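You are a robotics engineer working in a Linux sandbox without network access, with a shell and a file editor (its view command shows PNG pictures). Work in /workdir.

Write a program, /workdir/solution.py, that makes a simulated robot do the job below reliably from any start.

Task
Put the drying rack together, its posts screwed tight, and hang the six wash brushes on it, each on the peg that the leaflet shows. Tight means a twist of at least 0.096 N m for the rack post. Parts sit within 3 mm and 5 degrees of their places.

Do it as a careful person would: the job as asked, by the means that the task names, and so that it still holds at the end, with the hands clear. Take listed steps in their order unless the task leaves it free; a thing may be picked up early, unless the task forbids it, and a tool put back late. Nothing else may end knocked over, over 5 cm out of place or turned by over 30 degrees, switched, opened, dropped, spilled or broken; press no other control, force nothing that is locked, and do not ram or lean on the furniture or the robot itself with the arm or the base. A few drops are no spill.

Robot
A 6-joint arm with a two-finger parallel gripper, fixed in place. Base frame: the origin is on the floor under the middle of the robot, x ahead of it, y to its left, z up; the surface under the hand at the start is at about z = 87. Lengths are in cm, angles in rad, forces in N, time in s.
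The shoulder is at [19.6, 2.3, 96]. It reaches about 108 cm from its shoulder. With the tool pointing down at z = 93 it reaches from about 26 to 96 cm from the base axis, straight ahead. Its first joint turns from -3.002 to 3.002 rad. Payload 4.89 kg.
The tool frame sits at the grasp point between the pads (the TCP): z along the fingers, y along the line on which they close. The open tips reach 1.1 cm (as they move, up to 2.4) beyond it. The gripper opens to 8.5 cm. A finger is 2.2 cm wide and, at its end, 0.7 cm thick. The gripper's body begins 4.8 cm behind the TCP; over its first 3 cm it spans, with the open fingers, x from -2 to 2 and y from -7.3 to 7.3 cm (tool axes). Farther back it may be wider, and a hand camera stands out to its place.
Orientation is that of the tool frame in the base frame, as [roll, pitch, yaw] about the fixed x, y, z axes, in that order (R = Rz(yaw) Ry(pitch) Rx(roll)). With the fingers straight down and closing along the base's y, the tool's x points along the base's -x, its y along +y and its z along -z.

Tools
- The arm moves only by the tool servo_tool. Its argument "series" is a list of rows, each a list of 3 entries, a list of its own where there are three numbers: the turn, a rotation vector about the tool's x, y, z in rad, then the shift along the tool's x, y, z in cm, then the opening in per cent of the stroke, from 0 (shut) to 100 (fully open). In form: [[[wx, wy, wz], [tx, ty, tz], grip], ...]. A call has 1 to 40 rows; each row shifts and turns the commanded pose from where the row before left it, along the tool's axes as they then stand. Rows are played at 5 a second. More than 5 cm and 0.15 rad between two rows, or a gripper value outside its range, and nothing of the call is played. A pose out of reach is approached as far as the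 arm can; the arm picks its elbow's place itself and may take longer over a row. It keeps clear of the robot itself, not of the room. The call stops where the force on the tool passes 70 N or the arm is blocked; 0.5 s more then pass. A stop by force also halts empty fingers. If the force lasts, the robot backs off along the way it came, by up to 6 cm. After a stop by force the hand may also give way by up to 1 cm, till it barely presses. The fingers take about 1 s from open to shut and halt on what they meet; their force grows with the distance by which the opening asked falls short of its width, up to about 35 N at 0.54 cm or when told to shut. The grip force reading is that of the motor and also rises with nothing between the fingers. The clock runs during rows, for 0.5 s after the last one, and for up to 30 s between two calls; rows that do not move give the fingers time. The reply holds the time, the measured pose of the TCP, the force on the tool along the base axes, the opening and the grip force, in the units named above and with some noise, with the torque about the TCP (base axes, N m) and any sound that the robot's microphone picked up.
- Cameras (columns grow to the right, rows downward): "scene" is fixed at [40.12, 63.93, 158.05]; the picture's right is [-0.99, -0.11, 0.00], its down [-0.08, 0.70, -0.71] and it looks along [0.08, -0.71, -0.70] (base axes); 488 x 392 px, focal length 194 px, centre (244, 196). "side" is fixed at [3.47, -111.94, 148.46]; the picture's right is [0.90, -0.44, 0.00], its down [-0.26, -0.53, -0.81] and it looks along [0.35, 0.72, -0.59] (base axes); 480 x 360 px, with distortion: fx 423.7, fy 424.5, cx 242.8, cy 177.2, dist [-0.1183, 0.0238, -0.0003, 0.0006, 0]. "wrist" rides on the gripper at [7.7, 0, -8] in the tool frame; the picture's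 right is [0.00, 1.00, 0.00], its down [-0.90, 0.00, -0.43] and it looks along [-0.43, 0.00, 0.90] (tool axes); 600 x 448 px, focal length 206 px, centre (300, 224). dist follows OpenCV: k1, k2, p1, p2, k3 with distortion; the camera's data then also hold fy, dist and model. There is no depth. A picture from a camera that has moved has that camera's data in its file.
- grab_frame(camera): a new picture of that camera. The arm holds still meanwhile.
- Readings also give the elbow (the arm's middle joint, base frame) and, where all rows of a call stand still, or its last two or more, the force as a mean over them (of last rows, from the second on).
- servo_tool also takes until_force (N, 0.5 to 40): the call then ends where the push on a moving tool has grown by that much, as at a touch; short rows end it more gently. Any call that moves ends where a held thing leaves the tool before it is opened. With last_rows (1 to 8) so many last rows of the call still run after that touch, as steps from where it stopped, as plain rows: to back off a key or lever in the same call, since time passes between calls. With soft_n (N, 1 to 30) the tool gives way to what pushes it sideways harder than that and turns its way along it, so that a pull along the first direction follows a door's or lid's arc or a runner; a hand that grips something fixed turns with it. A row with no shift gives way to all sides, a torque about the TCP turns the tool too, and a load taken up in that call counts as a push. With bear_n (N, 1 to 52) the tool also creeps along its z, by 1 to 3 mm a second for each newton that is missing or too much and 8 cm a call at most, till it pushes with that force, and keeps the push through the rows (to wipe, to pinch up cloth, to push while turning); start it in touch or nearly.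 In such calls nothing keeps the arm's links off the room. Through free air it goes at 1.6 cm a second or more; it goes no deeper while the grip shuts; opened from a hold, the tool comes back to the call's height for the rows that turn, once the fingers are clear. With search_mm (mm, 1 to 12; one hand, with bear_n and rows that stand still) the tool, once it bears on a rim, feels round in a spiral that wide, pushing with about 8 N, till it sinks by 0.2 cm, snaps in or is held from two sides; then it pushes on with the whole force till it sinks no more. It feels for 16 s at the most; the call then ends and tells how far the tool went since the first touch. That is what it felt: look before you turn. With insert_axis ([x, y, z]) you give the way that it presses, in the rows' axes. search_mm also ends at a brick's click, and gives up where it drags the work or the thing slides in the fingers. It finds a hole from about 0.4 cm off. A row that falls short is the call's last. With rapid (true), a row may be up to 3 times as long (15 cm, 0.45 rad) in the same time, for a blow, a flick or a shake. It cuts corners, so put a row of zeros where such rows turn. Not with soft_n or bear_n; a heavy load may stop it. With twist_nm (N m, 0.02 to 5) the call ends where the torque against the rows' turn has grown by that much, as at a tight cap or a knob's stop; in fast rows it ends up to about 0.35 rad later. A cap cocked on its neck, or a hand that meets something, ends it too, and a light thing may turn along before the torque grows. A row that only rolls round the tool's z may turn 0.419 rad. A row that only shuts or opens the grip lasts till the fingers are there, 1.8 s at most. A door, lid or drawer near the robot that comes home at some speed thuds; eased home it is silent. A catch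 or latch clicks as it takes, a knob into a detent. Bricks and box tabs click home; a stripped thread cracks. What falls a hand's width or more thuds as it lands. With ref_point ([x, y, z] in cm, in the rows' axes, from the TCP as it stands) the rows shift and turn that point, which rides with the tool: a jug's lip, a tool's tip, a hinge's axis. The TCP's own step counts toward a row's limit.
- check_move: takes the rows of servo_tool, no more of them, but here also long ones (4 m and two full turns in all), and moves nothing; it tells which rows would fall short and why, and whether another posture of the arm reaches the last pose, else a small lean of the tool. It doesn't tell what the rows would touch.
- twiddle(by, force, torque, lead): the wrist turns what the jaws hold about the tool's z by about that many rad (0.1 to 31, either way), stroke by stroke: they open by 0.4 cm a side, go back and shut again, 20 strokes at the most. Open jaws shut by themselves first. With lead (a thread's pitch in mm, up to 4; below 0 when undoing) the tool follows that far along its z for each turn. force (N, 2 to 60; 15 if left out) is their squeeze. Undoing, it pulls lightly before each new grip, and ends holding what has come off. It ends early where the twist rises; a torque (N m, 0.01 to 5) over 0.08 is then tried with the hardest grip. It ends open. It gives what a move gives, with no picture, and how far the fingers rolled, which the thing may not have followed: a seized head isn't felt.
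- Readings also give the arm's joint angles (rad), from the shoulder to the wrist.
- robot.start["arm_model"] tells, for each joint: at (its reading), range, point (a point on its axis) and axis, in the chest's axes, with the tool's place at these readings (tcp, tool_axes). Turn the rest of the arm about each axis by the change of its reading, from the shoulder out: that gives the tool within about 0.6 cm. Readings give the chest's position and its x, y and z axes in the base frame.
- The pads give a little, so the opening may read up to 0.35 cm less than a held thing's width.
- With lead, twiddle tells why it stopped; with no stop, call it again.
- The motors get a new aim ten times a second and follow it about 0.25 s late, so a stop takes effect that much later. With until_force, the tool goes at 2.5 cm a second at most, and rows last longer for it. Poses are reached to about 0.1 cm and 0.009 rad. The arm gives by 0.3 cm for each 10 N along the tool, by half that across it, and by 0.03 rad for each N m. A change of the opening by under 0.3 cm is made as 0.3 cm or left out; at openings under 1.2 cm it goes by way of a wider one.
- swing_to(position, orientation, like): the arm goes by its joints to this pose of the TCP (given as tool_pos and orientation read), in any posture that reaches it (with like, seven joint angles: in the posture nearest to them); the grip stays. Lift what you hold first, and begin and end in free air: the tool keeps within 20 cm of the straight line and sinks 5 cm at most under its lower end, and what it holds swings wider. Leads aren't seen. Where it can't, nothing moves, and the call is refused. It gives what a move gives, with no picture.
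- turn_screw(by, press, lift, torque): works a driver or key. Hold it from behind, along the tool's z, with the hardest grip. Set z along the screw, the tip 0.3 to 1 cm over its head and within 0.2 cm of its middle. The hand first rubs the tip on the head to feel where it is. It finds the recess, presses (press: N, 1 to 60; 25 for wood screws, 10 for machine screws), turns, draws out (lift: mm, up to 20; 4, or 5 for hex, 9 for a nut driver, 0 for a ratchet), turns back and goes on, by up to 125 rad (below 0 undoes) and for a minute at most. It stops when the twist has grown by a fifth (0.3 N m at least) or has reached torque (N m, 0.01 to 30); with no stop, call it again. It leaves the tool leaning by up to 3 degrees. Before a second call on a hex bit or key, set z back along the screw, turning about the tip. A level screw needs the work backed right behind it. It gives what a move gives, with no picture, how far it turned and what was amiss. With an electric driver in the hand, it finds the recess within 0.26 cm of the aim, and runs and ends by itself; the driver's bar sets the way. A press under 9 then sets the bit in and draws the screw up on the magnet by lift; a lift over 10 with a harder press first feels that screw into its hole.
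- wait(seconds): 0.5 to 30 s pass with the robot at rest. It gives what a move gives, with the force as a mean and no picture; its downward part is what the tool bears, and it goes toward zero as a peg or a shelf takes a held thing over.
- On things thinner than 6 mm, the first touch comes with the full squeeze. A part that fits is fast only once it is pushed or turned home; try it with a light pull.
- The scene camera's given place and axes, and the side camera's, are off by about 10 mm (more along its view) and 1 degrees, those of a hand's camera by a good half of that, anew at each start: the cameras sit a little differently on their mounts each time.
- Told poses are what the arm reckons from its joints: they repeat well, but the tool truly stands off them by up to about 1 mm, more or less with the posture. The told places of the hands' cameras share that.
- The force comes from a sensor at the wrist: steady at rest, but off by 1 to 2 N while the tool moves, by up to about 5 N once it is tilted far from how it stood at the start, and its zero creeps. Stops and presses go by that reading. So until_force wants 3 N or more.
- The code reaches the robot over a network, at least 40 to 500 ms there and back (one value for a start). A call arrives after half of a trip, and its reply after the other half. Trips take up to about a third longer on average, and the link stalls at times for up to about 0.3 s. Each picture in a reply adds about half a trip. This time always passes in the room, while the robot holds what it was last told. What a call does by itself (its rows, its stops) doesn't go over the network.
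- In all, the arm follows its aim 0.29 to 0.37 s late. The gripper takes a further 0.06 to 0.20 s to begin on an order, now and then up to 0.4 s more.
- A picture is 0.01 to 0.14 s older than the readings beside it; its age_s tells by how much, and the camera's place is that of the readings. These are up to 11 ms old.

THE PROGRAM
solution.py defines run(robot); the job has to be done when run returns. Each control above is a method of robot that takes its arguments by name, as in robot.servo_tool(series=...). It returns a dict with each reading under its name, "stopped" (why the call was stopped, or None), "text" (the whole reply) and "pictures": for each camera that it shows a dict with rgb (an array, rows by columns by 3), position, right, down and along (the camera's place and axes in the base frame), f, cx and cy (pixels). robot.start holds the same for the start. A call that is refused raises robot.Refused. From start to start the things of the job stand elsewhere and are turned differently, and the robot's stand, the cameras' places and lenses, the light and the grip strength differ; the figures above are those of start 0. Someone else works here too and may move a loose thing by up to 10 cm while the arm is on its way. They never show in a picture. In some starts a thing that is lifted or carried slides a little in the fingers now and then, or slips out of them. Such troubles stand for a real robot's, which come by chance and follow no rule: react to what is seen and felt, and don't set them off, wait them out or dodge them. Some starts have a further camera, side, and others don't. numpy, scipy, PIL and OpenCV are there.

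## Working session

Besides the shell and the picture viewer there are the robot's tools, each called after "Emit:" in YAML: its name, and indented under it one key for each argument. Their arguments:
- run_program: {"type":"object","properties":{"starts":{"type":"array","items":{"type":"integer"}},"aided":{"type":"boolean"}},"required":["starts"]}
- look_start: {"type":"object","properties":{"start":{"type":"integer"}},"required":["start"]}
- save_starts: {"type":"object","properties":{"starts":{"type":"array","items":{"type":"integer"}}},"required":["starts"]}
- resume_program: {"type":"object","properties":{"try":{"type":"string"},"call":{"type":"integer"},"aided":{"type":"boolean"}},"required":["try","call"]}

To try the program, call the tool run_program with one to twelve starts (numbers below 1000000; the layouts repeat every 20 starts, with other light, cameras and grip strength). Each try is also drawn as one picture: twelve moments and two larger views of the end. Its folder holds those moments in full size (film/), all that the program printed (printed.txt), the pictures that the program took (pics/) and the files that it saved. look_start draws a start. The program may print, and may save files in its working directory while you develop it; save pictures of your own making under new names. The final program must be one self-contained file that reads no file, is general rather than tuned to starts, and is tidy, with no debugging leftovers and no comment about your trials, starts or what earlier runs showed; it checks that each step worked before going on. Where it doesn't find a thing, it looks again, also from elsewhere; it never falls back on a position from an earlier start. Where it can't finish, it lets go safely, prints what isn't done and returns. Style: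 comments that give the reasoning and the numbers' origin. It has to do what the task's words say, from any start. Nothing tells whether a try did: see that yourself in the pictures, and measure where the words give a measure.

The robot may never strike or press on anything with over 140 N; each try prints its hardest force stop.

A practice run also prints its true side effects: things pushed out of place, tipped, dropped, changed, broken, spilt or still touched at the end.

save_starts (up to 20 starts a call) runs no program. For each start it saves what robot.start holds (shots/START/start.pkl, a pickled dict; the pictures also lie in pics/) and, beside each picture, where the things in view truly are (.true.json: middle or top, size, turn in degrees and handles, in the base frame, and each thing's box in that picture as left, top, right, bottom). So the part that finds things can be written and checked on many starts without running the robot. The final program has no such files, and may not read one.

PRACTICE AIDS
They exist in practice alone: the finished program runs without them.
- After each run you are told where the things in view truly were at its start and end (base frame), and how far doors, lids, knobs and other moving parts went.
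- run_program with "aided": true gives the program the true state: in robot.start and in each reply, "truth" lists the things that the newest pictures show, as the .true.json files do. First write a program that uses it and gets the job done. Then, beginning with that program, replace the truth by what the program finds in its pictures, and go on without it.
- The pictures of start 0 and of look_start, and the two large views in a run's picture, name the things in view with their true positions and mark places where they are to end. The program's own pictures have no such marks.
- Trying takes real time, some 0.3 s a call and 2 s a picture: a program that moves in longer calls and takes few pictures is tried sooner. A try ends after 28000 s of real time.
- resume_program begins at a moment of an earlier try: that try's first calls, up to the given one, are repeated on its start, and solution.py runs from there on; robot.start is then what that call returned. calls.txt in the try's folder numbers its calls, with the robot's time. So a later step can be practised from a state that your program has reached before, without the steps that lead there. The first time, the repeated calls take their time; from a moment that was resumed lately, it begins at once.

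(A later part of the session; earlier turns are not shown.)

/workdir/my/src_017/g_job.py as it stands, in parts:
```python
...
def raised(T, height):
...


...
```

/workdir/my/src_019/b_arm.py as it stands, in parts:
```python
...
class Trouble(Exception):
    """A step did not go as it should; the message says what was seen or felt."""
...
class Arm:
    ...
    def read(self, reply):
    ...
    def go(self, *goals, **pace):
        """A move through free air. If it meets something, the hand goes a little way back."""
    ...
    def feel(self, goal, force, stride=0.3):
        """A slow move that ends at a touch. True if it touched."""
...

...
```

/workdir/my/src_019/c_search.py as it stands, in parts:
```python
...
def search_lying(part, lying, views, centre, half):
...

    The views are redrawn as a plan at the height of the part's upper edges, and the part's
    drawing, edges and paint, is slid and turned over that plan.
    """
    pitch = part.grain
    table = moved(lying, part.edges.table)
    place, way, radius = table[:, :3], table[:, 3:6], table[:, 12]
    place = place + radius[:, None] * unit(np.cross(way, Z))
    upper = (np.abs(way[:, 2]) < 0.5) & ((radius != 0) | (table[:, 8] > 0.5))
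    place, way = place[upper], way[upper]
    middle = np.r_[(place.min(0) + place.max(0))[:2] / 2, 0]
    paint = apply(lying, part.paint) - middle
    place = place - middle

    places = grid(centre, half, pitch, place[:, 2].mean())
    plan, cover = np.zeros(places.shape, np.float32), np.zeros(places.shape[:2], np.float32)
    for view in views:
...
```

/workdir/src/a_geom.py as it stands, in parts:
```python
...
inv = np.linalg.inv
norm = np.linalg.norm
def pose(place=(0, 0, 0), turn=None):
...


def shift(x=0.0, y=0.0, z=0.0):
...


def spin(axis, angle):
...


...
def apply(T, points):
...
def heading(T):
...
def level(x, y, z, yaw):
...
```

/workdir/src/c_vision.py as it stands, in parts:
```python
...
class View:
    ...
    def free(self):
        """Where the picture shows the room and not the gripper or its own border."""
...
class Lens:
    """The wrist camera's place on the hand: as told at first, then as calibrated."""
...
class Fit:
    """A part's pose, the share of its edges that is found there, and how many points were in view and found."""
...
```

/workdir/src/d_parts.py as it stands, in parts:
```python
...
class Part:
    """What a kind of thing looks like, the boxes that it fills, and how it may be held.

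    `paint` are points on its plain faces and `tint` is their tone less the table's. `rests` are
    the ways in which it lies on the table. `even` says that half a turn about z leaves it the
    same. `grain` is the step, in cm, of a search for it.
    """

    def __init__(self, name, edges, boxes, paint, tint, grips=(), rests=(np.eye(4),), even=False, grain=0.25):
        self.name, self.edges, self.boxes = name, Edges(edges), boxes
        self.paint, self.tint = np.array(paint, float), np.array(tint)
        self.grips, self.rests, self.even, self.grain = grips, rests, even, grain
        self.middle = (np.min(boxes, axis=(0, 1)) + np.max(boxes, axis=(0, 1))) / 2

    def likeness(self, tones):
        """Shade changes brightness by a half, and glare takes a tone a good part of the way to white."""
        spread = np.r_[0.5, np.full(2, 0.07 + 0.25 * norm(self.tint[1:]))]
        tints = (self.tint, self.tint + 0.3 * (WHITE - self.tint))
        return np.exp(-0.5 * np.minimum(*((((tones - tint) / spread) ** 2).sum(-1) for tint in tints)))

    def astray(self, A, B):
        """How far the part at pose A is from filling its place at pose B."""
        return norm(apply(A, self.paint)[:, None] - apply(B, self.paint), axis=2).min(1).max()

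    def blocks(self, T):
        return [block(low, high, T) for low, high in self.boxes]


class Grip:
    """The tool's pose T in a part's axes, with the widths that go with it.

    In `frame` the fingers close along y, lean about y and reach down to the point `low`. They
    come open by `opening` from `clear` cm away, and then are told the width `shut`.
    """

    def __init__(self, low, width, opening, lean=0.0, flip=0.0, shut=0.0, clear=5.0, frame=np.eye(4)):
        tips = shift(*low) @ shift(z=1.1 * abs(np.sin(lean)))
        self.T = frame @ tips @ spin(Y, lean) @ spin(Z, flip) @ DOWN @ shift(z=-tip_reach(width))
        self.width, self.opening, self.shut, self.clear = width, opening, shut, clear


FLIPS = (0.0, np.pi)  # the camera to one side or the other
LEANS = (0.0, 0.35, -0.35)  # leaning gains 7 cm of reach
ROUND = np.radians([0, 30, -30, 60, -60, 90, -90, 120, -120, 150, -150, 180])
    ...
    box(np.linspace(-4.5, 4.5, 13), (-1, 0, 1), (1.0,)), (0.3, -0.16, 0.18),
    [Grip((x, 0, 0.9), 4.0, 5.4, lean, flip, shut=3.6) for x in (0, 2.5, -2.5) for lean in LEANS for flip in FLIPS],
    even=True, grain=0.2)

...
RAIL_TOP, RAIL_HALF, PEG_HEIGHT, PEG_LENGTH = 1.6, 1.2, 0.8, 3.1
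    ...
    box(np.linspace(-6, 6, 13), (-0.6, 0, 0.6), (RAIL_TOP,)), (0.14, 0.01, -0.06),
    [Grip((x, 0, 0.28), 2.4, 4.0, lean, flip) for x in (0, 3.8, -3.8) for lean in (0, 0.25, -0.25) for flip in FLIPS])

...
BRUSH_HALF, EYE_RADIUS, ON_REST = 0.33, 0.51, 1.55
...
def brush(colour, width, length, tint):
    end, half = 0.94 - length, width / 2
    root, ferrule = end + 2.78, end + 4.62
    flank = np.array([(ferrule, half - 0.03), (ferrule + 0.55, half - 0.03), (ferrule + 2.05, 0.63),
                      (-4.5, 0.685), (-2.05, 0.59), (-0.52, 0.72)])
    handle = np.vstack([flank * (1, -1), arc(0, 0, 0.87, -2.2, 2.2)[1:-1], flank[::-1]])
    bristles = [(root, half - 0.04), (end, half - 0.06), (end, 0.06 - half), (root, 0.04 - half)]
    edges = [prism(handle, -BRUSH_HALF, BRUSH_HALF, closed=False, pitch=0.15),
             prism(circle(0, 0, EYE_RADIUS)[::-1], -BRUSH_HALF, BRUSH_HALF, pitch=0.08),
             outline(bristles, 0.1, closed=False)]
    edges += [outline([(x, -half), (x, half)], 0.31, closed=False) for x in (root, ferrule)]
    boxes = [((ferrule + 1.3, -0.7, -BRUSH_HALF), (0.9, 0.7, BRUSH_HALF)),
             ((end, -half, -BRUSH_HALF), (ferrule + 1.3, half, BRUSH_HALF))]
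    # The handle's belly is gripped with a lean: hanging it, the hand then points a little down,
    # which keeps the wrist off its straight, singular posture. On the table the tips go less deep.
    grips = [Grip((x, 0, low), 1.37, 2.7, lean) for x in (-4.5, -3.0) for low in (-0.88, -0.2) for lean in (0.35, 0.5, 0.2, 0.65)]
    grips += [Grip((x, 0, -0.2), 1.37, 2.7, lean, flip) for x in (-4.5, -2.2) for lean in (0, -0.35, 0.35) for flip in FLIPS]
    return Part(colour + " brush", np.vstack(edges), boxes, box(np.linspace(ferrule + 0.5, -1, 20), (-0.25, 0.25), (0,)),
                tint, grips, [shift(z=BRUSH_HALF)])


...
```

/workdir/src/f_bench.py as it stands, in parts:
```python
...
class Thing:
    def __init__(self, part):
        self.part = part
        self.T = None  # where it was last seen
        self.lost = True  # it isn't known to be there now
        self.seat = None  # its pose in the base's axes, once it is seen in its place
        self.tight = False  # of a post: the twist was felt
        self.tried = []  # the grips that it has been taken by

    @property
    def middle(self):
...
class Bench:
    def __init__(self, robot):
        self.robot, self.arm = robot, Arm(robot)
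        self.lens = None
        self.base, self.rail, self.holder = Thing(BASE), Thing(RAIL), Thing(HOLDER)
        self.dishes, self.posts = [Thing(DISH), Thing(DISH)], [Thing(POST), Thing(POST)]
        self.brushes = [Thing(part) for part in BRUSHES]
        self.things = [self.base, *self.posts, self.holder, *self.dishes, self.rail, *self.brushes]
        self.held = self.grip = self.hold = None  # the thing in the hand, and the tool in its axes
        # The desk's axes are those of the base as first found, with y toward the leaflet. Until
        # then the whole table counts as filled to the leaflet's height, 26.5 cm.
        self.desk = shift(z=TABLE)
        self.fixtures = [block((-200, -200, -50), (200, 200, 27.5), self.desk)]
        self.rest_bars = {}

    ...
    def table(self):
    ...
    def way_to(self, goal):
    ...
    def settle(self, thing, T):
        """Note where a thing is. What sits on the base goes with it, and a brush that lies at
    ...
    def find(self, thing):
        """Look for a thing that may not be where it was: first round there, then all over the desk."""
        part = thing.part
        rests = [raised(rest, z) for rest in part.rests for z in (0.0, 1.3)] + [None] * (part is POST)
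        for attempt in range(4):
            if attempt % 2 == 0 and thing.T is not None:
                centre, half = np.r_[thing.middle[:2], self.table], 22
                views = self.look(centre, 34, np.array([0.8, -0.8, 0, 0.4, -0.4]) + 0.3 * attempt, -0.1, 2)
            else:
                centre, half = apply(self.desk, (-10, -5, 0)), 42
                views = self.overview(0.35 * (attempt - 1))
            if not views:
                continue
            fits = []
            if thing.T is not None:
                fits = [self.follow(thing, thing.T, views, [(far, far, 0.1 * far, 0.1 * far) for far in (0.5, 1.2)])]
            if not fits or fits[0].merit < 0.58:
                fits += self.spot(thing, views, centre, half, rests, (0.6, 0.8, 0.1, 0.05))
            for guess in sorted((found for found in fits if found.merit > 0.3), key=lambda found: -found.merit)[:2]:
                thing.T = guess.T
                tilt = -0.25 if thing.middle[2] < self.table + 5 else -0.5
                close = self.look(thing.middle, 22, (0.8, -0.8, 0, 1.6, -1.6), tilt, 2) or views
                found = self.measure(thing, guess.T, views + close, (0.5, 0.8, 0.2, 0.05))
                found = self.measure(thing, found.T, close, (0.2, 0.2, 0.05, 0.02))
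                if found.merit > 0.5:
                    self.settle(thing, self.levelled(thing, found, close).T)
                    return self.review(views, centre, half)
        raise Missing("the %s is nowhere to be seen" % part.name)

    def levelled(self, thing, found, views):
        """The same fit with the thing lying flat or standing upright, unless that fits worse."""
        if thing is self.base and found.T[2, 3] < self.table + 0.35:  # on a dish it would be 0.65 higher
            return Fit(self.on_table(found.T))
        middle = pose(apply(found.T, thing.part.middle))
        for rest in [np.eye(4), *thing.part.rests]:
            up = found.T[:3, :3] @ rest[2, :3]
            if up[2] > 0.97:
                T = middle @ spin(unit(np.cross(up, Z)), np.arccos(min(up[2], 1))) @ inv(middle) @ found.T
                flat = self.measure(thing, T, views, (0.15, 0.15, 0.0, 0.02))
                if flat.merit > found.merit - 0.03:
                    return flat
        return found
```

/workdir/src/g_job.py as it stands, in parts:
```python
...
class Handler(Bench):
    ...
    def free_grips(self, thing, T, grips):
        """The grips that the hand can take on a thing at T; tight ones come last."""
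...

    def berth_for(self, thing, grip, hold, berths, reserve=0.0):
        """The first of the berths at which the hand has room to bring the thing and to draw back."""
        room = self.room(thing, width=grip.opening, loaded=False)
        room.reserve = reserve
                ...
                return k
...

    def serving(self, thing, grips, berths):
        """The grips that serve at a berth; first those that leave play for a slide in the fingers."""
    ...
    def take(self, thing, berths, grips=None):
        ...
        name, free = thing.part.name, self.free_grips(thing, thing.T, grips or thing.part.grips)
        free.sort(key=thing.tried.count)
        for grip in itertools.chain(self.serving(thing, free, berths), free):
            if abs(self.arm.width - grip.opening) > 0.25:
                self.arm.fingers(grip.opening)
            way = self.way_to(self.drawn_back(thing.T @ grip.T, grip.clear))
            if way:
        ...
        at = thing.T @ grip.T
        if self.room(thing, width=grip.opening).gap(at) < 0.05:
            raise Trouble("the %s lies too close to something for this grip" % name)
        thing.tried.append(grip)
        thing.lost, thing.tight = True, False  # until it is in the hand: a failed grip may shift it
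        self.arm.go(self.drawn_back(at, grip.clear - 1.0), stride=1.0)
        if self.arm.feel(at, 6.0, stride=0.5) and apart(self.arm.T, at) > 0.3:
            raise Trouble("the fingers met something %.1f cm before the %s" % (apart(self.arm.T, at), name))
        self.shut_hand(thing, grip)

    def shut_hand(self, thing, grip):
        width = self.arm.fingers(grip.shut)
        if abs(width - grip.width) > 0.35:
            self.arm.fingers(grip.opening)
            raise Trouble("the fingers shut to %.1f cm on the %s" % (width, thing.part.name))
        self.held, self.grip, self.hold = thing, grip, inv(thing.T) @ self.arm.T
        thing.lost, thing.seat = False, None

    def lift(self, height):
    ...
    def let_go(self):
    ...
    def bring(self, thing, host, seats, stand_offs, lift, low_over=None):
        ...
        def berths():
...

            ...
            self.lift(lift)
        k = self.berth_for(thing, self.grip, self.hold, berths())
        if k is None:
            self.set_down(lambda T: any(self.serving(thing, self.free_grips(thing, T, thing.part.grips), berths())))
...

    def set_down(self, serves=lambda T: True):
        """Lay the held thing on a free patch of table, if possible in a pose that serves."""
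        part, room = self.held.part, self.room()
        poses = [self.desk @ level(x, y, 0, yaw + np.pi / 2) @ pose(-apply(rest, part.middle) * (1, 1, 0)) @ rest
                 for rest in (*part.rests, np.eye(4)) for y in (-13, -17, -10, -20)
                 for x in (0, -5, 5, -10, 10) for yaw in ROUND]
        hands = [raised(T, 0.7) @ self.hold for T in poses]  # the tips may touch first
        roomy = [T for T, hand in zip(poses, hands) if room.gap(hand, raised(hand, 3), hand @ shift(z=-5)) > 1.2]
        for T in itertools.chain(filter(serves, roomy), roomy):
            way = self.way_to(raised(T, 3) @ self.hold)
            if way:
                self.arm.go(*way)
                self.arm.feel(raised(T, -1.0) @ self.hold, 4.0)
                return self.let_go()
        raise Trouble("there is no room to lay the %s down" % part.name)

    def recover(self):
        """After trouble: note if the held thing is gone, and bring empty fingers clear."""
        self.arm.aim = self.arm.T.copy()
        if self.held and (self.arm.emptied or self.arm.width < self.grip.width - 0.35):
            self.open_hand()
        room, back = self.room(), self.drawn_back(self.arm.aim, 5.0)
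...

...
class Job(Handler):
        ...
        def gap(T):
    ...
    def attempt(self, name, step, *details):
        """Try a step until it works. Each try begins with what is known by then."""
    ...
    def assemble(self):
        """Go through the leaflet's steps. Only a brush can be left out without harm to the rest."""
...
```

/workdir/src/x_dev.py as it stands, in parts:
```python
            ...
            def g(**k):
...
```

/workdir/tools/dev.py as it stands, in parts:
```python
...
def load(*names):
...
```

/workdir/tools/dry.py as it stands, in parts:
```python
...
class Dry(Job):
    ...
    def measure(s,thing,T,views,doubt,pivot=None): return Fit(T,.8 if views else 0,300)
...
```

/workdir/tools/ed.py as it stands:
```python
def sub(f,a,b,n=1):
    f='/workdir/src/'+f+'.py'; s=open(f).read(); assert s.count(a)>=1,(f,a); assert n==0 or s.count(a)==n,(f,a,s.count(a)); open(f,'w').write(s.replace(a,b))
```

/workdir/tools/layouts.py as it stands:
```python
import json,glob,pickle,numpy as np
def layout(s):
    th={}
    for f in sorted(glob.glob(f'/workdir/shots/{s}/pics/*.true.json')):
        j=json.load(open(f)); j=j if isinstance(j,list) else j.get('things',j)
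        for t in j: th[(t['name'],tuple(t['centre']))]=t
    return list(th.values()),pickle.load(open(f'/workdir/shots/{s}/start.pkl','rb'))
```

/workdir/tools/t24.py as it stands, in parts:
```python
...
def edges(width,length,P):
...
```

```bash
cd /workdir && cat src/e_room.py src/b_arm.py; cat src/y7.py src/y8.py
```

```text
# ---------------------------------------------------------------------------------------------
# Keeping clear: the arm is a set of spheres, what stands about is a set of boxes.
# ---------------------------------------------------------------------------------------------
# The robot's own camera mast and its head, triangulated in pictures of the scene camera. The
# mast is 4 cm thick, and the arm refuses to come within 1.5 cm of it.
MAST = [block((-13.2, -20.4, 80), (-6.2, -13.4, 160)), block((-11, -21, 151), (3, -7, 162))]
PAST_MAST = -1.78  # rad: with the first joint over this, the elbow passes beside the mast


def hand_spheres(width):
    """Rows of x, y, z and radius, in the tool's axes: fingers, links, body and camera."""
    half, tip = width / 2, tip_reach(width)
    finger = [(x, half + 0.4, tip - back, 0.42) for x in (-0.75, 0, 0.75) for back in (0.38, 1.2)]
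    finger += [(0, half + 1.0, tip - 2.6, 1.2), (0, half + 1.5, tip - 4.5, 1.8),
               (0, half / 2 + 3.0, -4.6, 2.2), (0, 4.3, -7.0, 2.5)]
    body = [(0, 0, -7.6, 3.0), (0, 0, -11.0, 4.2), (0, 0, -15.0, 4.2), (0, 0, -19.0, 4.5),
            (8.3, 0, -9.3, 2.9), (5.0, 0, -11.5, 2.2)]
    return np.vstack([finger, np.multiply(finger, (1, -1, 1, 1)), body])


def frame_points(blocks):
    """Spheres of no size over the boxes' edges and faces: they stand for a part that moves."""
    points = np.vstack([apply(middle, box(*[np.linspace(-h, h, 2 + int(2 * h / 1.7)) for h in half]))
                        for middle, half in blocks])
    return np.c_[points, np.zeros(len(points))]


class Room:
    """Gaps between the arm, with what it holds, and a set of boxes, the first being the table."""

    MARGIN = 1.2  # cm: rows cut corners, and the boxes' places are known only so well

    def __init__(self, arm, blocks, load=None, width=None):
        self.arm = arm
        self.reserve = 0.0  # rad that the joints keep in hand, beyond the least
        blocks = blocks + MAST
        self.into = np.array([inv(middle) for middle, _ in blocks])
        self.half = np.array([half for _, half in blocks])
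        self.hand = hand_spheres(arm.width if width is None else width)
        if load is not None:
            self.hand = np.vstack([self.hand, load])

    def distances(self, spheres):
        """The gap from each box to the nearest of these spheres."""
        out = np.abs(spheres[:, :3] @ self.into[:, :3, :3].transpose(0, 2, 1)
                     + self.into[:, None, :3, 3]) - self.half[:, None]
        return (norm(np.maximum(out, 0), axis=2) + np.minimum(out.max(2), 0) - spheres[:, 3]).min(1)

    def gaps(self, T):
        """The gap to each box and the joint angles; None for a pose that the arm can't take, or
        only with its elbow or its wrist all but straight."""
        q = self.arm.chain.joints(T)
        if q is None or min(self.arm.chain.spare(q) - 0.03, q[2] - 0.28, abs(np.sin(q[4])) - 0.15) < self.reserve:
            return None, None
        hand = np.c_[apply(T, self.hand[:, :3]), self.hand[:, 3]]
        return self.distances(np.vstack([hand, self.arm.chain.spheres(T, q)])), q

    def gap(self, *poses):
        """The least gap at these poses; far below zero if one of them is out of reach. The table
        is known to within 0.1 cm, so any gap to it counts as ample."""
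        least = np.inf
        for T in poses:
            gaps = self.gaps(T)[0]
            if gaps is None or gaps[0] < 0:
                return -100.0
            least = min(least, gaps[1:].min())
        return least

    def passes(self, start, goal, least):
        last = self.arm.chain.joints(start)
        for T in self.arm.way(start, goal, stride=1.2, swing=0.08):
            gaps, q = self.gaps(T)
            if gaps is None or (gaps < least).any() or (last is not None and np.abs(q - last).max() > 0.5):
                return False
            last = q
        return True

    def path(self, start, goal, heights, stations):
        """The shortest clear way: straight, or backing off, rising and passing by a station."""
        here, there = self.gaps(start)[0], self.gaps(goal)[0]
        if there is None or there.min() < -0.1:
            return None
        # The hand may leave, or come to, a box that is nearer than the margin, but no nearer.
        least = np.minimum(self.MARGIN, there if here is None else np.minimum(here, there)) - 0.15

        def raised(T, z):
            return pose((T[0, 3], T[1, 3], max(T[2, 3], z)), T[:3, :3])

        ways = []
        for z, back, fore in itertools.product([0, *heights], (0, 6), (0, 6)):
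            leave, come = start @ shift(z=-back), goal @ shift(z=-fore)
            a, b = raised(leave, z), raised(come, z)
            middles = [[], [pose(a[:3, 3], b[:3, :3])], [pose(b[:3, 3], a[:3, :3])]]
            for x, y in stations:
                spot = (x, y, max(a[2, 3], b[2, 3]))
                middles.append([pose(spot, a[:3, :3]), pose(spot, b[:3, :3])])
            ways += [[start, leave, a, *middle, b, come, goal] for middle in middles]
        ways = [[start] + [b for a, b in zip(way, way[1:]) if not np.allclose(a, b)] for way in ways]
        ways.sort(key=lambda way: sum(apart(a, b) + 2.0 for a, b in zip(way, way[1:])))
        known = {}

        def clear(a, b):
            key = a.tobytes() + b.tobytes()
            if key not in known:
                known[key] = self.passes(a, b, least)
            return known[key]

        return next((way[1:] or [goal] for way in ways if all(map(clear, way, way[1:]))), None)


def hand_turn(side, tilt=0.0):
    """Fingers down with the camera toward the heading `side`, then tipped toward the camera."""
    return spin(Z, side) @ spin(Y, -tilt) @ DOWN


def gaze(mount, target, turn, distance):
    """The tool's pose that shows the target 15 degrees over the picture's middle, off the fingers."""
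    sight = apply(mount, distance * np.array([0, -np.sin(0.26), np.cos(0.26)]))
    return pose(np.asarray(target) - turn[:3, :3] @ sight, turn[:3, :3])


# ---------------------------------------------------------------------------------------------
# The arm: kinematics, and moves given as poses in the base frame.
# ---------------------------------------------------------------------------------------------
class Trouble(Exception):
    """A step did not go as it should; the message says what was seen or felt."""


class Missing(Trouble):
    """A thing was looked for all over the desk, and not found."""


class Chain:
    """The six joints, in the posture that the arm starts in: elbow up, wrist not flipped."""

    def __init__(self, start):
        model = start["arm_model"]
        point = np.array(model["point"], float) + start["chest position"]
        axis = np.array(model["axis"], float)
        across = axis[1]

        def in_plane(v):
            return norm(v - across * (v @ across))

        wrist = point[5] + axis[5] * ((point[6] - point[5]) @ axis[5])
        self.foot = point[0]
        self.upper, self.fore = in_plane(point[3] - point[1]), in_plane(point[4] - point[3])
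        self.shoulder_side = (point[1] - point[0]) @ across
        self.elbow_side = (point[3] - point[0]) @ across
        self.wrist_side = (wrist - point[0]) @ across
        self.wrist_link = in_plane(wrist - point[4])
        self.hand = norm(np.array(model["tcp"]) + start["chest position"] - wrist)
        self.low, self.high = np.array(model["range"], float)[[0, 1, 3, 4, 5, 6]].T

    def joints(self, T):
        """The joint angles for a pose of the TCP, or None where the arm is too short."""
        z = T[:3, 2]
        wrist = T[:3, 3] - self.hand * z - self.foot
        radius = np.hypot(wrist[0], wrist[1])
        if radius < self.wrist_side + 1:
            return None
        q1 = np.arctan2(wrist[1], wrist[0]) - np.arcsin(self.wrist_side / radius)
        out, across = self._plane(q1)
        q5 = np.arccos(np.clip(-z @ across, -1, 1))
        link = unit(np.cross(z, across))
        ahead, up = (wrist - self.wrist_link * link) @ out, (wrist - self.wrist_link * link)[2]
        bend = (ahead ** 2 + up ** 2 - self.upper ** 2 - self.fore ** 2) / (2 * self.upper * self.fore)
        if abs(bend) > 1:
            return None
        q3 = np.arccos(bend)
        q2 = np.arctan2(ahead, up) - np.arctan2(self.fore * np.sin(q3), self.upper + self.fore * bend)
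        q4 = q2 + q3 - np.arctan2(-link[2], link @ out)
        q6 = np.arctan2(np.cross(-link, T[:3, 0]) @ z, -link @ T[:3, 0])
        return np.array([q1, q2, q3, q4, q5, q6])

    def spare(self, q):
        """How far the joint nearest to its limit is from it."""
        return -1.0 if q is None else min((q - self.low).min(), (self.high - q).min())

    def radius(self, z):
        """How far from the foot the tool gets pointing down at height z, with the elbow bent by 0.4 rad."""
        stretch = np.cos(0.4 / 2) * (self.upper + self.fore)
        return np.hypot(np.sqrt(stretch ** 2 - (z + self.hand - self.foot[2]) ** 2) + self.wrist_link, self.wrist_side)

    def turn(self, q):
        """The tool's axes at these joint angles."""
        out, across = self._plane(q[0])
        pitch = q[1] + q[2] - q[3]
        link = np.cos(pitch) * out - np.sin(pitch) * Z
        z = np.sin(q[4]) * np.cross(across, link) - np.cos(q[4]) * across
        x = -np.cos(q[5]) * link - np.sin(q[5]) * np.cross(z, link)
        return np.c_[x, np.cross(z, x), z]

    def spheres(self, T, q):
        """Rows of x, y, z and radius that cover the forearm and the wrist."""
        out, across = self._plane(q[0])
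        wrist = T[:3, 3] - self.hand * T[:3, 2]
        middle = wrist - self.wrist_link * unit(np.cross(T[:3, 2], across))
        fore_end = middle - (self.wrist_side - self.elbow_side) * across
        elbow = self.foot + self.upper * (np.sin(q[1]) * out + np.cos(q[1]) * Z) + self.elbow_side * across
        links = ((wrist, middle, 3), (middle, fore_end, 4), (fore_end, elbow, 9))
        centres = np.vstack([np.linspace(a, b, count) for a, b, count in links])
        return np.c_[centres, np.full(len(centres), 5.8)]

    @staticmethod
    def _plane(q1):
        return np.array([np.cos(q1), np.sin(q1), 0]), np.array([-np.sin(q1), np.cos(q1), 0])


STROKE = 8.5  # cm between the open fingers


class Arm:
    """Keeps the readings and the commanded pose, from which the rows of each call go on."""

    def __init__(self, robot):
        self.robot = robot
        self.chain = Chain(robot.start)
        self.read(robot.start)
        self.aim = self.T.copy()
        self.opening = min(100 * self.width / STROKE, 100.0)

    def read(self, reply):
        self.reply = reply
        self.T = pose(reply["tool_pos"], Rotation.from_euler("xyz", reply["orientation"]).as_matrix())
        self.force = np.array(reply["contact_force"], float)
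        self.width = float(reply["grip_width"])
        self.stopped = reply.get("stopped") or ""
        self.emptied = "left the tool" in self.stopped
        return reply

    def adopt(self, reply):
        """Take the readings of a call that moved the commanded pose by itself."""
        self.read(reply)
        self.aim = self.T.copy()
        return reply

    def play(self, poses, settle=1, **options):
        """Go through these poses, one a row. True unless the call was stopped."""
        rows = []
        for T in list(poses) + [poses[-1] if len(poses) else self.aim] * settle:
            step = step_between(self.aim, T)
            rows.append([step[3:].tolist(), step[:3].tolist(), self.opening])
            self.aim = T
        for first in range(0, len(rows), 40):
            self.read(self.robot.servo_tool(series=rows[first:first + 40], **options))
            if self.stopped:
                self.aim = self.T.copy()
                if self.emptied:
                    raise Trouble("it slipped out of the fingers")
                return False
        return True

    def way(self, start, goal, stride=3.0, swing=0.12):
        """Poses along the straight line, turning the way round that the last joint allows."""
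        a, b = self.chain.joints(start), self.chain.joints(goal)
        step = step_between(start, goal)
        if norm(step[3:]) < 0.3 or a is None or b is None:
            def turn(s):
                return (start @ nudge(step * s))[:3, :3]
        else:
            def turn(s):
                return self.chain.turn(a + (b - a) * s)
        fine = Rotation.from_matrix([turn(s) for s in np.linspace(0, 1, 13)])
        angle = 12 * (fine[:-1].inv() * fine[1:]).magnitude().max()
        count = int(np.ceil(max(apart(start, goal) / stride, angle / swing, 1)))
        return [pose(start[:3, 3] + (goal[:3, 3] - start[:3, 3]) * s, turn(s))
                for s in np.arange(1, count) / count] + [goal]

    def route(self, goals, **pace):
        poses = [self.aim]
        for goal in goals:
            poses += self.way(poses[-1], goal, **pace)
        return poses[1:]

    def go(self, *goals, **pace):
        """A move through free air. If it meets something, the hand goes a little way back."""
        poses = [self.aim] + self.route(goals, **pace)
        if not self.play(poses[1:]) or apart(self.T, goals[-1]) > 0.6:
            why = self.stopped or "it fell %.1f cm short" % apart(self.T, goals[-1])
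            self.aim = self.T.copy()
            if norm(self.force) > 20 or "force" in why:
                came = poses[:1 + int(np.argmin([norm(step_between(self.T, T) * (1, 1, 1, 20, 20, 20)) for T in poses]))]
                self.play(self.route(came[-2:][::-1], stride=1.0))
            raise Trouble("the arm did not get through: %s" % why.split(";")[0])
        # The arm stands within half a step (0.05 cm, 0.0045 rad) of its aim. Any more is sag or
        # drift, which the next move is to make good.
        gap, turn = self.T[:3, 3] - self.aim[:3, 3], step_between(self.aim, self.T)[3:]
        self.aim = pose(gap - np.clip(gap, -0.06, 0.06)) @ self.aim @ spin(turn - np.clip(turn, -0.006, 0.006), 1)

    def feel(self, goal, force, stride=0.3):
        """A slow move that ends at a touch. True if it touched."""
        return not self.play(self.route([goal], stride=stride, swing=0.03), until_force=force)

    def fingers(self, width):
        self.opening = float(np.clip(100 * width / STROKE, 0, 100))
        self.play([], settle=2)
        return self.width
def run(robot):
    a=Arm(robot); st=robot.start
    def row(A,B):
        s=step_between(A,B); return [s[3:].tolist(),s[:3].tolist(),100]
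    R=a.T[:3,:3]
    r=robot.check_move(series=[row(a.T,pose((0,-52,128),R))]); print(r)
    r=robot.check_move(series=[row(a.T,pose((30,-52,118),R))]); print(r)
    out=[]
    for x in range(-30,41,10):
        line=''
        for y in range(-20,-81,-10):
            P=[a.T,pose((30,-45,100),R)]+[pose((x,y,z),R) for z in range(92,140,2)]
            ok=[a.chain.spare(a.chain.joints(p))>0.02 for p in P]
            n=ok.index(False) if False in ok else len(P); P=P[:n]
            if n<3: line+='   --   '; continue
            r=robot.check_move(series=[row(A,B) for A,B in zip(P,P[1:])])
            out.append((x,y,[p[2,3] for p in P[1:]],r['text']))
    pickle.dump(out,open('probe.pkl','wb'))
    for i in range(3): a.go(pose((30,-45,112),R@spin(X,0.4*i)[:3,:3])); 

def _only():
    def assemble(self):
        for step in [("turn the base", self.turn_base), ("right post", self.put_post, 1), ("left post", self.put_post, 0), ("rail", self.put_rail)]:
            if not self.attempt(*step):
                self.attempt("let go", self.empty_hand); return
    def work(self):
        if self.attempt("find the desk", self.find_desk) and self.attempt("survey", self.survey):
            assemble(self)
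    Job.work = work
_only()
```

```bash
cd /workdir && rm -rf my/src_024 && cp -r src my/src_024 && cat src/a_geom.py | sed -n 1,86p && cat src/y6.py && cat dev.sh build.sh && grep -n "^==" runs/024_start300/printed.txt
```

```text
import copy
import itertools

import cv2
import numpy as np
from scipy.linalg import eigh
from scipy.ndimage import gaussian_filter1d, gaussian_gradient_magnitude, maximum_filter, maximum_filter1d
from scipy.optimize import least_squares
from scipy.spatial.transform import Rotation

# ---------------------------------------------------------------------------------------------
# Poses: 4 x 4 matrices, cm and rad.
# ---------------------------------------------------------------------------------------------
X, Y, Z = np.eye(3)
inv = np.linalg.inv
norm = np.linalg.norm


def pose(place=(0, 0, 0), turn=None):
    T = np.eye(4)
    T[:3, 3] = place
    if turn is not None:
        T[:3, :3] = turn
    return T


def shift(x=0.0, y=0.0, z=0.0):
    return pose((x, y, z))


def spin(axis, angle):
    return pose(turn=Rotation.from_rotvec(np.multiply(axis, angle)).as_matrix())


def nudge(step):
    """The small move given as three shifts and a rotation vector."""
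    return pose(step[:3], Rotation.from_rotvec(step[3:]).as_matrix())


def step_between(A, B):
    """The step, in A's axes, for which A @ nudge(step) is B."""
    D = inv(A) @ B
    return np.r_[D[:3, 3], Rotation.from_matrix(D[:3, :3]).as_rotvec()]


def apply(T, points):
    return np.asarray(points, float) @ T[:3, :3].T + T[:3, 3]


def unit(v):
    return v / np.maximum(norm(v, axis=-1, keepdims=True), 1e-9)


def wrap(angle):
    return (angle + np.pi) % (2 * np.pi) - np.pi


def heading(T):
    return np.arctan2(T[1, 0], T[0, 0])


def level(x, y, z, yaw):
    return shift(x, y, z) @ spin(Z, yaw)


def bearing(v):
    return np.arctan2(v[1], v[0])


def apart(A, B):
    return norm(A[:3, 3] - B[:3, 3])


def lean(T):
    """The angle between a pose's z and the vertical."""
    return np.arccos(np.clip(T[2, 2], -1, 1))


def block(low, high, T=np.eye(4)):
    """A box between two corners in T's axes, as its middle's pose and its half sizes."""
    low, high = np.array(low, float), np.array(high, float)
    return T @ pose((low + high) / 2), (high - low) / 2


# Fingers straight down, with the camera on the side of the x axis.
DOWN = spin(X, np.pi)
def run(robot):
    a=Arm(robot); st=robot.start
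    SHOTS.append(dict(tag='start',p=a.T[:3,3].copy(),R=a.T[:3,:3].copy(),pic=st['pictures']['wrist'],truth=st.get('truth'),gw=a.width))
    mount=inv(a.T)@told_camera(st['pictures']['wrist'])
    th={t['name']:t for t in st['truth']}
    b=th['drying rack base']; D=level(*b['centre'][:2],87,np.radians(b['yaw']))
    if apply(inv(D),th['peg rail']['centre'])[1]>0: D=D@spin(Z,np.pi)
    blocks=[block((-200,-30,-50),(200,40,3),D),block((-200,28,0),(200,60,100),D),block((-50,-12,0),(-18,30,21),D),
            block((-25,0,-20),(25,36,0),D@shift(0,6,0)@spin(X,np.radians(53)))]
    room=Room(a,blocks)
    
    foot=a.chain.foot; rel=D[:2,3]-foot[:2]; az=np.arctan2(rel[1],rel[0])
    for d in (0.5,0):
        T=pose((foot[0]+48*np.cos(az+d),foot[1]+48*np.sin(az+d),120),hand_turn(az+d+np.pi,-0.2)[:3,:3])
        if room.gap(T)<0: print('skip',d,room.gap(T)); continue
        a.go(*room.path(a.aim,T,(112,118))); shot(a,'sweep')
    h=heading(D); r=np.radians
    plan=[((-8,-8,0),-90,0,42,'survey'),((-24,-8,0),-90,0,40,'survey'),((-18,-8,0),180,0,40,'survey'),((0,-6,1),180,0,32,'cal'),((0,-6,1),-90,25,32,'cal'),((0,-6,1),-90,-20,32,'cal'),((0,-6,1),0,0,32,'cal'),((0,-6,1),60,0,32,'cal'),
      ((0,-4,1),0,0,18,'cal'),((0,-4,1),-90,0,18,'cal'),((0,-6,1),-90,25,18,'cal'),((0,-4,1),180,0,18,'cal'),((0,-20,1),180,0,18,'rail'),((-29,-15,1),-90,0,32,'brush')]
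    for tg,side,tilt,dist,tag in plan:
        T=gaze(mount,apply(D,tg),hand_turn(h+r(side),r(tilt)),dist)
        g=room.gap(T)
        if g<1: print('skip',tg,side,tilt,dist,g); continue
        p=room.path(a.aim,T,(100,112,122))
        if p is None: print('no path',tg,side,tilt,dist); continue
        a.go(*p); d=shot(a,tag)
        lf=[t for t in d['truth'] if 'leaflet' in t['name']]
        if lf: leaf=lf[0]
    print('leaflet',apply(inv(D),leaf['centre']),leaf['yaw']-np.degrees(h),leaf['size'],leaf['tilt'])
#!/bin/bash
cd /workdir; ./build.sh a_geom b_arm c_vision c_search d_parts e_room f_bench g_job x_dev "$@"
#!/bin/bash
cd /workdir; (for n in "$@"; do cat src/$n.py; done) > solution.py; python3 -c "import ast;ast.parse(open('solution.py').read())"
1:== find the desk #0 cpu 1
37:== survey #24 cpu 11
56:== turn the base #30 cpu 32
57:== left dish #30 cpu 32
97:== right dish #46 cpu 33
136:== draw the base near #61 cpu 35
137:== right post #61 cpu 35
184:== left post #84 cpu 36
219:== rail #102 cpu 37
260:== red brush #119 cpu 39
298:== yellow brush #136 cpu 41
335:== green brush #152 cpu 42
372:== blue brush #168 cpu 44
409:== white brush #184 cpu 46
448:== black brush #202 cpu 47
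487:== inspect #220 cpu 49
```

```bash
cd /workdir/tools && cat > e70.py <<'EOF'
from ed import sub
# search
sub('c_search', "((radius != 0) | (table[:, 8] > 0.5))", "((radius != 0) | (table[:, 8] > 0.5) | (table[:, 11] > 0.3))")
# parts
sub('d_parts', """`rests` are
    the ways in which it lies on the table. `even`""", """`rests` are
    the ways in which it lies on the table, the best first. `even`""")
sub('d_parts', """    come open by `opening` from `clear` cm away, and then are told the width `shut`.
    \"\"\"

    def __init__(self, low, width, opening, lean=0.0, flip=0.0, shut=0.0, clear=5.0, frame=np.eye(4)):""",
"""    come open by `opening` from `clear` cm away, and then are told the width `shut`. A `rough`
    grip may roll the part as it shuts, so it only serves to lay that part down properly.
    \"\"\"

    def __init__(self, low, width, opening, lean=0.0, flip=0.0, shut=0.0, clear=5.0, frame=np.eye(4), rough=False):""")
sub('d_parts', "self.width, self.opening, self.shut, self.clear = width, opening, shut, clear", "self.width, self.opening, self.shut, self.clear, self.rough = width, opening, shut, clear, rough")
sub('d_parts', """for lean in LEANS for flip in FLIPS],
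    even=True, grain=0.2)""", """for lean in LEANS for flip in FLIPS],
    [np.eye(4), shift(z=2.0) @ spin(X, np.pi / 2)], even=True, grain=0.2)""")
sub('d_parts', """for lean in (0, 0.25, -0.25) for flip in FLIPS])""", """for lean in (0, 0.25, -0.25) for flip in FLIPS],
    [np.eye(4), shift(z=RAIL_HALF) @ spin(X, -np.pi / 2)])""")
sub('d_parts', "tint, grips, [shift(z=BRUSH_HALF)])", "tint, grips, [shift(z=BRUSH_HALF), shift(z=1.0) @ spin(X, np.pi / 2)])")
# bench
sub('f_bench', """        self.tried = []  # the grips that it has been taken by
""", """        self.tried = []  # the grips that it has been taken by
        self.missed = []  # the places along it where the fingers have failed since it was last held
""")
sub('f_bench', """            for guess in sorted((found for found in fits if found.merit > 0.3), key=lambda found: -found.merit)[:2]:""",
"""            for guess in sorted((found for found in fits if found.merit > 0.2), key=lambda found: -found.merit)[:2]:""")
sub('f_bench', """                found = self.measure(thing, guess.T, views + close, (0.5, 0.8, 0.2, 0.05))
                found = self.measure(thing, found.T, close, (0.2, 0.2, 0.05, 0.02))
                if found.merit > 0.5:""", """                found = self.tumbled(thing, guess.T, views, close)
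                if found.merit > 0.5:""")
sub('f_bench', """    def levelled(self""", """    def tumbled(self, thing, T, views, close):
        \"\"\"Fit a thing that may have fallen on or against something: at T, and unless that fits
        well, also rolled, pitched and end for end.\"\"\"
        best, middle = Fit(T), pose(thing.part.middle)
        for turns in itertools.product((0, np.pi), (0, 0.3, -0.3), (0, 0.5, -0.5, 1.0, -1.0, np.pi / 2)):
            start = T @ middle @ pose(turn=Rotation.from_euler("ZYX", turns).as_matrix()) @ inv(middle)
            found = self.measure(thing, start, views + close, (0.5, 0.8, 0.2, 0.05))
            found = self.measure(thing, found.T, close, (0.2, 0.2, 0.05, 0.02))
            if found.merit > best.merit + 0.03:
                best = found
            if best.merit > 0.62 or thing not in self.flat:
                break
        return best

    def levelled(self""")
sub('f_bench', """        self.held = self.grip""", """        self.flat = [*self.dishes, self.rail, *self.brushes]  # these are long in x, and can land on edge
        self.held = self.grip""")
# job
sub('g_job', """    def berth_for(self""", """    def rough_grips(self, thing):
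        \"\"\"Grips from above, all along a flat thing, however it lies.\"\"\"
        part, frame, grips = thing.part, level(0, 0, self.table, heading(thing.T)), []
        places = part.edges.place
        for along, deep in itertools.product(part.middle[0] + 1.9 * np.array([0, 1, -1, 2, -2, 3, -3]), (True, False)):
            piece = apply(inv(frame) @ thing.T, places[np.abs(places[:, 0] - along) < 1.1])  # what the pads cover
            if np.abs(along - part.middle[0]) < np.ptp(places[:, 0]) / 2 - 0.8:
                (x, y, z), (_, width, height) = (piece.min(0) + piece.max(0)) / 2, np.ptp(piece, axis=0)
                tips = (x, y, max(z - 0.25 - deep * min(height / 2, 1.0), 0.13))
                grips += [Grip(tips, width, round(width + 1.2, 1), lean, flip, frame=inv(thing.T) @ frame, rough=True)
                          for lean in (*LEANS, 0.7, -0.7) for flip in FLIPS]
        return grips

    def berth_for(self""")
sub('g_job', """        free.sort(key=thing.tried.count)
        for grip in itertools.chain(self.serving(thing, free, berths), free):
""", """        free.sort(key=thing.tried.count)
        rough = self.free_grips(thing, thing.T, self.rough_grips(thing)) if thing in self.flat else []
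        choice = [*self.serving(thing, free, berths), *free, *rough]
        for grip in sorted(choice, key=lambda grip: sum(abs(grip.T[0, 3] - x) < 1.1 for x in thing.missed)):
""")
sub('g_job', """        if self.room(thing, width=grip.opening).gap(at) < 0.05:
            raise Trouble("the %s lies too close to something for this grip" % name)
        thing.tried.append(grip)
""", """        thing.tried.append(grip)
        thing.missed.append(grip.T[0, 3])
        if self.room(thing, width=grip.opening).gap(at) < 0.05:
            raise Trouble("the %s lies too close to something for this grip" % name)
""")
sub('g_job', """        if abs(width - grip.width) > 0.35:
            self.arm.fingers""", """        if grip.rough and width > 0.3:
            grip.width = width
        if abs(width - grip.width) > 0.35:
            self.arm.fingers""")
sub('g_job', "thing.lost, thing.seat = False, None", "thing.lost, thing.seat, thing.missed = False, None, []")
sub('g_job', "k = self.berth_for(thing, self.grip, self.hold, berths())\n", "k = None if self.grip.rough else self.berth_for(thing, self.grip, self.hold, berths())\n")
s=open('/workdir/src/g_job.py').read()
a=s.index("    def set_down(self"); b=s.index("    def recover(self")
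s=s[:a]+'''    def set_down(self, serves=lambda T: True):
        """Lay the held thing on a free patch of table, if possible in a pose that serves. One that
        is held on edge is left leaning by 38 degrees, from where it settles on its flat side."""
        part, room = self.held.part, self.room(width=self.grip.opening)
        poses = [self.desk @ level(x, y, 0, yaw + np.pi / 2) @ pose(-apply(rest, part.middle) * (1, 1, 0)) @ rest
                 for rest in (part.rests[0], np.eye(4)) for y in (-13, -17, -10, -20)
                 for x in (0, -5, 5, -10, 10) for yaw in ROUND]
        for roll in (0.0, 0.45, -0.45, 0.9, -0.9):
            hands = [(T, room.grounded(T @ spin(X, roll) @ self.hold, self.table + 0.1)) for T in poses]
            roomy = [(T, hand) for T, hand in hands
                     if hand[2, 2] < -0.55 and room.gap(hand, raised(hand, 3), hand @ shift(z=-5)) > 1.2]
            for _, hand in itertools.chain((pair for pair in roomy if serves(pair[0])), roomy):
                way = self.way_to(raised(hand, 3))
                if way:
                    self.arm.go(*way)
                    self.arm.feel(raised(hand, -1.5), 4.0)
                    self.lift(abs(hand[2, 1]) * (self.grip.opening - self.arm.width) / 2)  # a finger opens downward
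                    return self.let_go()
        raise Trouble("there is no room to lay the %s down" % part.name)

'''+s[b:]
open('/workdir/src/g_job.py','w').write(s)
sub('e_room', """    def gaps(self, T):""", """    def grounded(self, T, z):
        \"\"\"The pose moved up or down till the lowest point of the hand and its load is at height z.\"\"\"
        return shift(z=z - (apply(T, self.hand[:, :3])[:, 2] - self.hand[:, 3]).min()) @ T

    def gaps(self, T):""")
EOF
python3 e70.py && cd .. && ./dev.sh && cat tools/dry.py | head -80; sed -n 1,12p runs/024_start301/calls.txt; sed -n 176,184p runs/024_start301/calls.txt
```

```text
import os; os.environ['OMP_NUM_THREADS']=os.environ['OPENBLAS_NUM_THREADS']='1'
from dev import *
import time,io,contextlib
from layouts import layout
from data import true_poses
L=load('a_geom','b_arm','c_vision','c_search','d_parts','e_room','f_bench','g_job'); globals().update(L)
class Refused(Exception): pass
class Rob:
    Refused=Refused
    def __init__(s,start):
        s.start=start; s.T=pose(start['tool_pos'],Rotation.from_euler('xyz',start['orientation']).as_matrix()); s.w=8.5; s.minw=0; s.rows=0; s.calls=0; s.poses=[]; s.chain=Chain(start); s.bad=[]
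    def rep(s,**k):
        s.calls+=1
        k['joint angles']=s.chain.joints(s.T); return dict(tool_pos=s.T[:3,3].tolist(),orientation=Rotation.from_matrix(s.T[:3,:3]).as_euler('xyz').tolist(),contact_force=[0,0,0],grip_width=s.w,**k)
    def servo_tool(s,series,**k):
        for w,t,g in series:
            assert norm(w)<=.15 and norm(t)<=5,(w,t)
            s.T=s.T@nudge(np.r_[t,w]); s.w=max(g*.085,s.minw); s.rows+=1; s.poses.append((s.T,s.w,s.job.step))
            q=s.chain.joints(s.T)
            if q is None or q[2]<.2 or s.chain.spare(q)<.01: s.bad.append(s.job.step)
        return s.rep()
    def twiddle(s,**k): return s.rep(stopped='torque asked')
class V:
    wood=np.zeros(3)
    def __init__(s,hand,lens): s.camera=hand@lens.mount; s.hand=hand
class Dry(Job):
    step=''
    def snap(s):
        if s.lens is None: s.lens=Lens(inv(s.arm.T)@told_camera(s.robot.start['pictures']['wrist']))
        if s.held: s.held.T=s.arm.T@inv(s.hold)
        s.nviews+=1
        return V(s.arm.T.copy(),s.lens)
    def measure(s,thing,T,views,doubt,pivot=None): return Fit(T,.8 if views else 0,300)
    def spot(s,thing,views,*a):
        Ts=[T for T in s.true.get(thing.part.name.split()[0],[]) if s.plausible(thing,T)]
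        return [Fit(T,.8,300) for T in Ts]
    def find_desk(s):
        T=s.true['base'][0]; s.snap(); f=s.arm.chain.foot; sw=PAST_MAST-s.arm.reply['joint angles'][0]
        if sw>0: s.arm.go(pose(f)@spin(Z,sw)@pose(-f)@s.arm.T)
        assert s.sweep(bearing(T[:3,3]-s.arm.chain.foot))
        s.set_desk(T if T[:3,1]@(T[:3,3]-s.true['rail'][0][:3,3])>0 else T@spin(Z,np.pi)); s.settle(s.base,T); n=s.nviews
        s.calibrate_camera(); s.notes.append('cal%d'%(s.nviews-n))
    def sight_base(s,*a): return Fit(s.base.T,.8,300)
    def sight_again(s,views,d): return [(v,Fit(s.base.T,.8,300)) for v in views]
    def touch_base(s):
        old=s.arm.feel; s.arm.feel=lambda goal,*a,**k: old(raised(goal,.8),*a,**k) or True
        try: return Job.touch_base(s)
        finally: del s.arm.feel
    def take(s,thing,berths,grips=None):
        Job.take(s,thing,berths,grips); k=(grips or thing.part.grips).index(s.grip)
        if k: s.notes.append('%s:g%d'%(thing.part.name[:4],k))
    def lower(s,seat,enough):
        s.arm.go(raised(s.arm.aim,-s.offset(s.base,seat)[2]+(.45 if s.held in s.posts else 0)))
    def let_go(s):
        th=s.held; Job.let_go(s)
        if th.T[2,3]<s.table+.5 and th in s.brushes: th.T[2,3]=s.table+BRUSH_HALF
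    def leave_base(s):
        T=s.base.T; Job.leave_base(s); s.notes.append('base->%s %.2f'%((inv(s.desk)@s.base.T)[:2,3].round(1),heading(inv(s.desk)@s.base.T)))
    def look(s,target,*a,**k):
        v=Job.look(s,target,*a,**k)
        if not v and s.step!='find the desk': s.notes.append('NOVIEW '+s.step)
        return v
    def attempt(s,name,*a):
        s.step=name; return Job.attempt(s,name,*a)
L['calibrate']=lambda lens,T,sightings,h=0:(T,len(sightings))
old_fingers=Arm.fingers
def fingers(s,width):
    f=sys._getframe(1); g=f.f_locals.get('grip')
    s.robot.minw=g.width if f.f_code.co_name=='take' and width==g.shut else 0
    return old_fingers(s,width)
Arm.fingers=fingers
def make(n):
    th,start=layout(n); r=Rob(start); job=r.job=Dry(r); job.true=true_poses(L,th); job.notes=[]; job.nviews=0; job.th=th
    return job
def one(n):
    job=make(n); r=job.robot; t=time.process_time(); out=io.StringIO()
    with contextlib.redirect_stdout(out): job.work()
    others=[]
    for x in job.th:
        c,sz=np.array(x['centre']),np.array(x.get('size',[0,0,0]))
1 1.8 s servo_tool
2 5.7 s servo_tool
3 5.8 s grab_frame
4 9.8 s servo_tool
5 9.9 s grab_frame
6 12.8 s servo_tool
7 13.0 s grab_frame
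8 16.9 s servo_tool
9 17.1 s grab_frame
10 23.6 s servo_tool
11 23.8 s grab_frame
12 30.3 s servo_tool
176 586.1 s servo_tool
177 587.9 s servo_tool
178 589.5 s servo_tool
179 591.6 s servo_tool
180 593.2 s servo_tool
181 595.2 s servo_tool
182 601.4 s servo_tool
183 601.6 s grab_frame
184 605.6 s servo_tool
```

```bash
cd /workdir/tools && cat > e71.py <<'EOF'
from ed import sub
sub('d_parts', "        tips = shift(*low) @ shift(z=1.1 * abs(np.sin(lean)))\n", "        tips = shift(*low) @ shift(z=1.1 * abs(np.sin(lean)))\n        self.place = apply(frame, low)\n")
sub('g_job', "sum(abs(grip.T[0, 3] - x) < 1.1 for x in thing.missed)", "sum(norm(grip.place - place) < 1.1 for place in thing.missed)")
sub('g_job', "thing.missed.append(grip.T[0, 3])", "thing.missed.append(grip.place)")
sub('f_bench', "the places along it where", "the places on it where")
EOF
python3 e71.py; sed -i "s/co_name=='take'/co_name=='shut_hand'/" dry.py; python3 dry.py 2>&1 | tail -22; grep -l "log.pkl" ../src/* ../my/src_0*/y* 2>/dev/null
```

```text
0 rows 1147 cpu 4 short -1.7 cal8 post:g1 rail:g1 bad  near
1 rows 1218 cpu 6 short -9.4 cal8 dish:g1 post:g2 gree:g21 bad  near
2 rows 1302 cpu 9 short -0.8 cal8 base->[-3. -8.] 0.00 gree:g21 bad  near
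3 rows 1239 cpu 8 short -0.7 cal8 dish:g1 base->[-5.  -3.5] -0.00 post:g1 rail:g1 red :g21 gree:g21 whit:g21 blac:g21 bad  near
4 rows 1224 cpu 5 short -4.2 cal8 post:g1 bad  near
5 rows 1389 cpu 7 short -1.9 cal8 base->[ 0.  -0.5] 0.00 post:g1 gree:g21 whit:g21 bad  near
6 rows 1170 cpu 4 short 0.4 cal8 bad  near
7 rows 1429 cpu 9 short -0.6 cal8 dish:g1 base->[-3.  -4.5] -0.00 post:g1 gree:g2 gree:g4 bad  near 
   green brush: the green brush has to be taken another way x1
8 rows 1248 cpu 4 short -6.7 cal8 post:g2 rail:g1 bad  near
9 rows 1194 cpu 4 short -8.5 cal8 post:g1 yell:g21 blue:g21 blac:g21 bad  near
10 rows 1216 cpu 4 short 0.1 cal8 post:g1 yell:g21 blue:g21 bad  near
11 rows 1342 cpu 8 short -1.4 cal8 base->[ 0.  -0.5] 0.00 post:g1 yell:g21 bad  near
12 rows 1201 cpu 4 short -3.0 cal8 post:g5 red :g1 yell:g21 bad  near ['lid 1.7 red brush']
13 rows 1247 cpu 4 short -9.9 cal8 post:g1 bad  near
14 rows 1255 cpu 7 short -0.7 cal8 base->[-2.  -1.5] 0.00 post:g1 red :g21 yell:g21 blue:g21 blac:g21 bad  near
15 rows 1191 cpu 4 short -1.5 cal8 dish:g1 rail:g1 bad  near
16 rows 1584 cpu 15 short -0.8 cal8 base->[-2.  -2.5] -0.10 dish:g9 dish:g16 base->[ -9.  -10.5] 0.00 post:g1 rail:g16 yell:g18 gree:g18 blue:g18 bad  near
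17 rows 1192 cpu 4 short -7.5 cal8 yell:g21 blac:g7 bad  near ['lid 0.9 black brush']
18 rows 1199 cpu 4 short -3.4 cal8 dish:g6 post:g1 rail:g1 bad  near
19 rows 1459 cpu 8 short -2.7 cal8 base->[-0.  -0.5] 0.00 post:g1 bad  near
../src/x_dev.py
```

```bash
cd /workdir && cat > tools/mkresume.py <<'EOF'
"""mkresume.py RUN CALL body.py : writes src/z_res.py, which restores the job's state as of that call"""
import sys,glob,pickle,base64
run=glob.glob('/workdir/runs/%s*'%sys.argv[1])[0]; call=int(sys.argv[2])
G=pickle.load(open(run+'/log.pkl','rb'))
after=[g for g in G if g['call']>call]; g=after[0] if after else G[-1]
first=[h for h in G if all(s[0] is not None for s in h['state'])][0]
keep={k:g[k] for k in ('told','mount','doubt_px','desk','fixtures','state')}; keep['first']=first['state']
keep={k:pickle.loads(pickle.dumps(v)) for k,v in keep.items()}
def plain(v):
    import numpy as np
    if isinstance(v,np.ndarray): return {'a':v.round(6).tolist()}
    if isinstance(v,(list,tuple)): return [plain(x) for x in v]
    if isinstance(v,np.bool_): return bool(v)
    return v
open('/workdir/src/z_res.py','w').write('''

def _un(v):
    return np.array(v['a']) if isinstance(v, dict) else [_un(x) for x in v] if isinstance(v, list) else v
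_S = {k: _un(v) for k, v in %r.items()}
def _restore(job):
    job.lens = Lens(_S['told']); job.lens.mount = _S['mount']; job.lens.doubt_px = _S['doubt_px']
    job.desk = _S['desk']; job.fixtures = [tuple(b) for b in _S['fixtures']]
    for t, (T, lost, seat) in zip(job.things, _S['first']):
        if t in job.brushes: job.settle(t, T)
    for t, (T, lost, seat) in zip(job.things, _S['state']):
        t.T, t.lost, t.seat = T, lost, seat; t.tight = t in job.posts and seat is not None
'''%{k:plain(v) for k,v in keep.items()})
EOF
cat > src/y9.py <<'EOF'
def _work(self):
    _restore(self)
    self.assemble(); self.attempt("inspect", self.inspect)
    print('missing', [t.part.name for t in self.things if t.seat is None])
Job.work = _work
EOF
python3 tools/mkresume.py 024_start301 181 && ./dev.sh z_res y9 && echo ok
```

```text
ok
```

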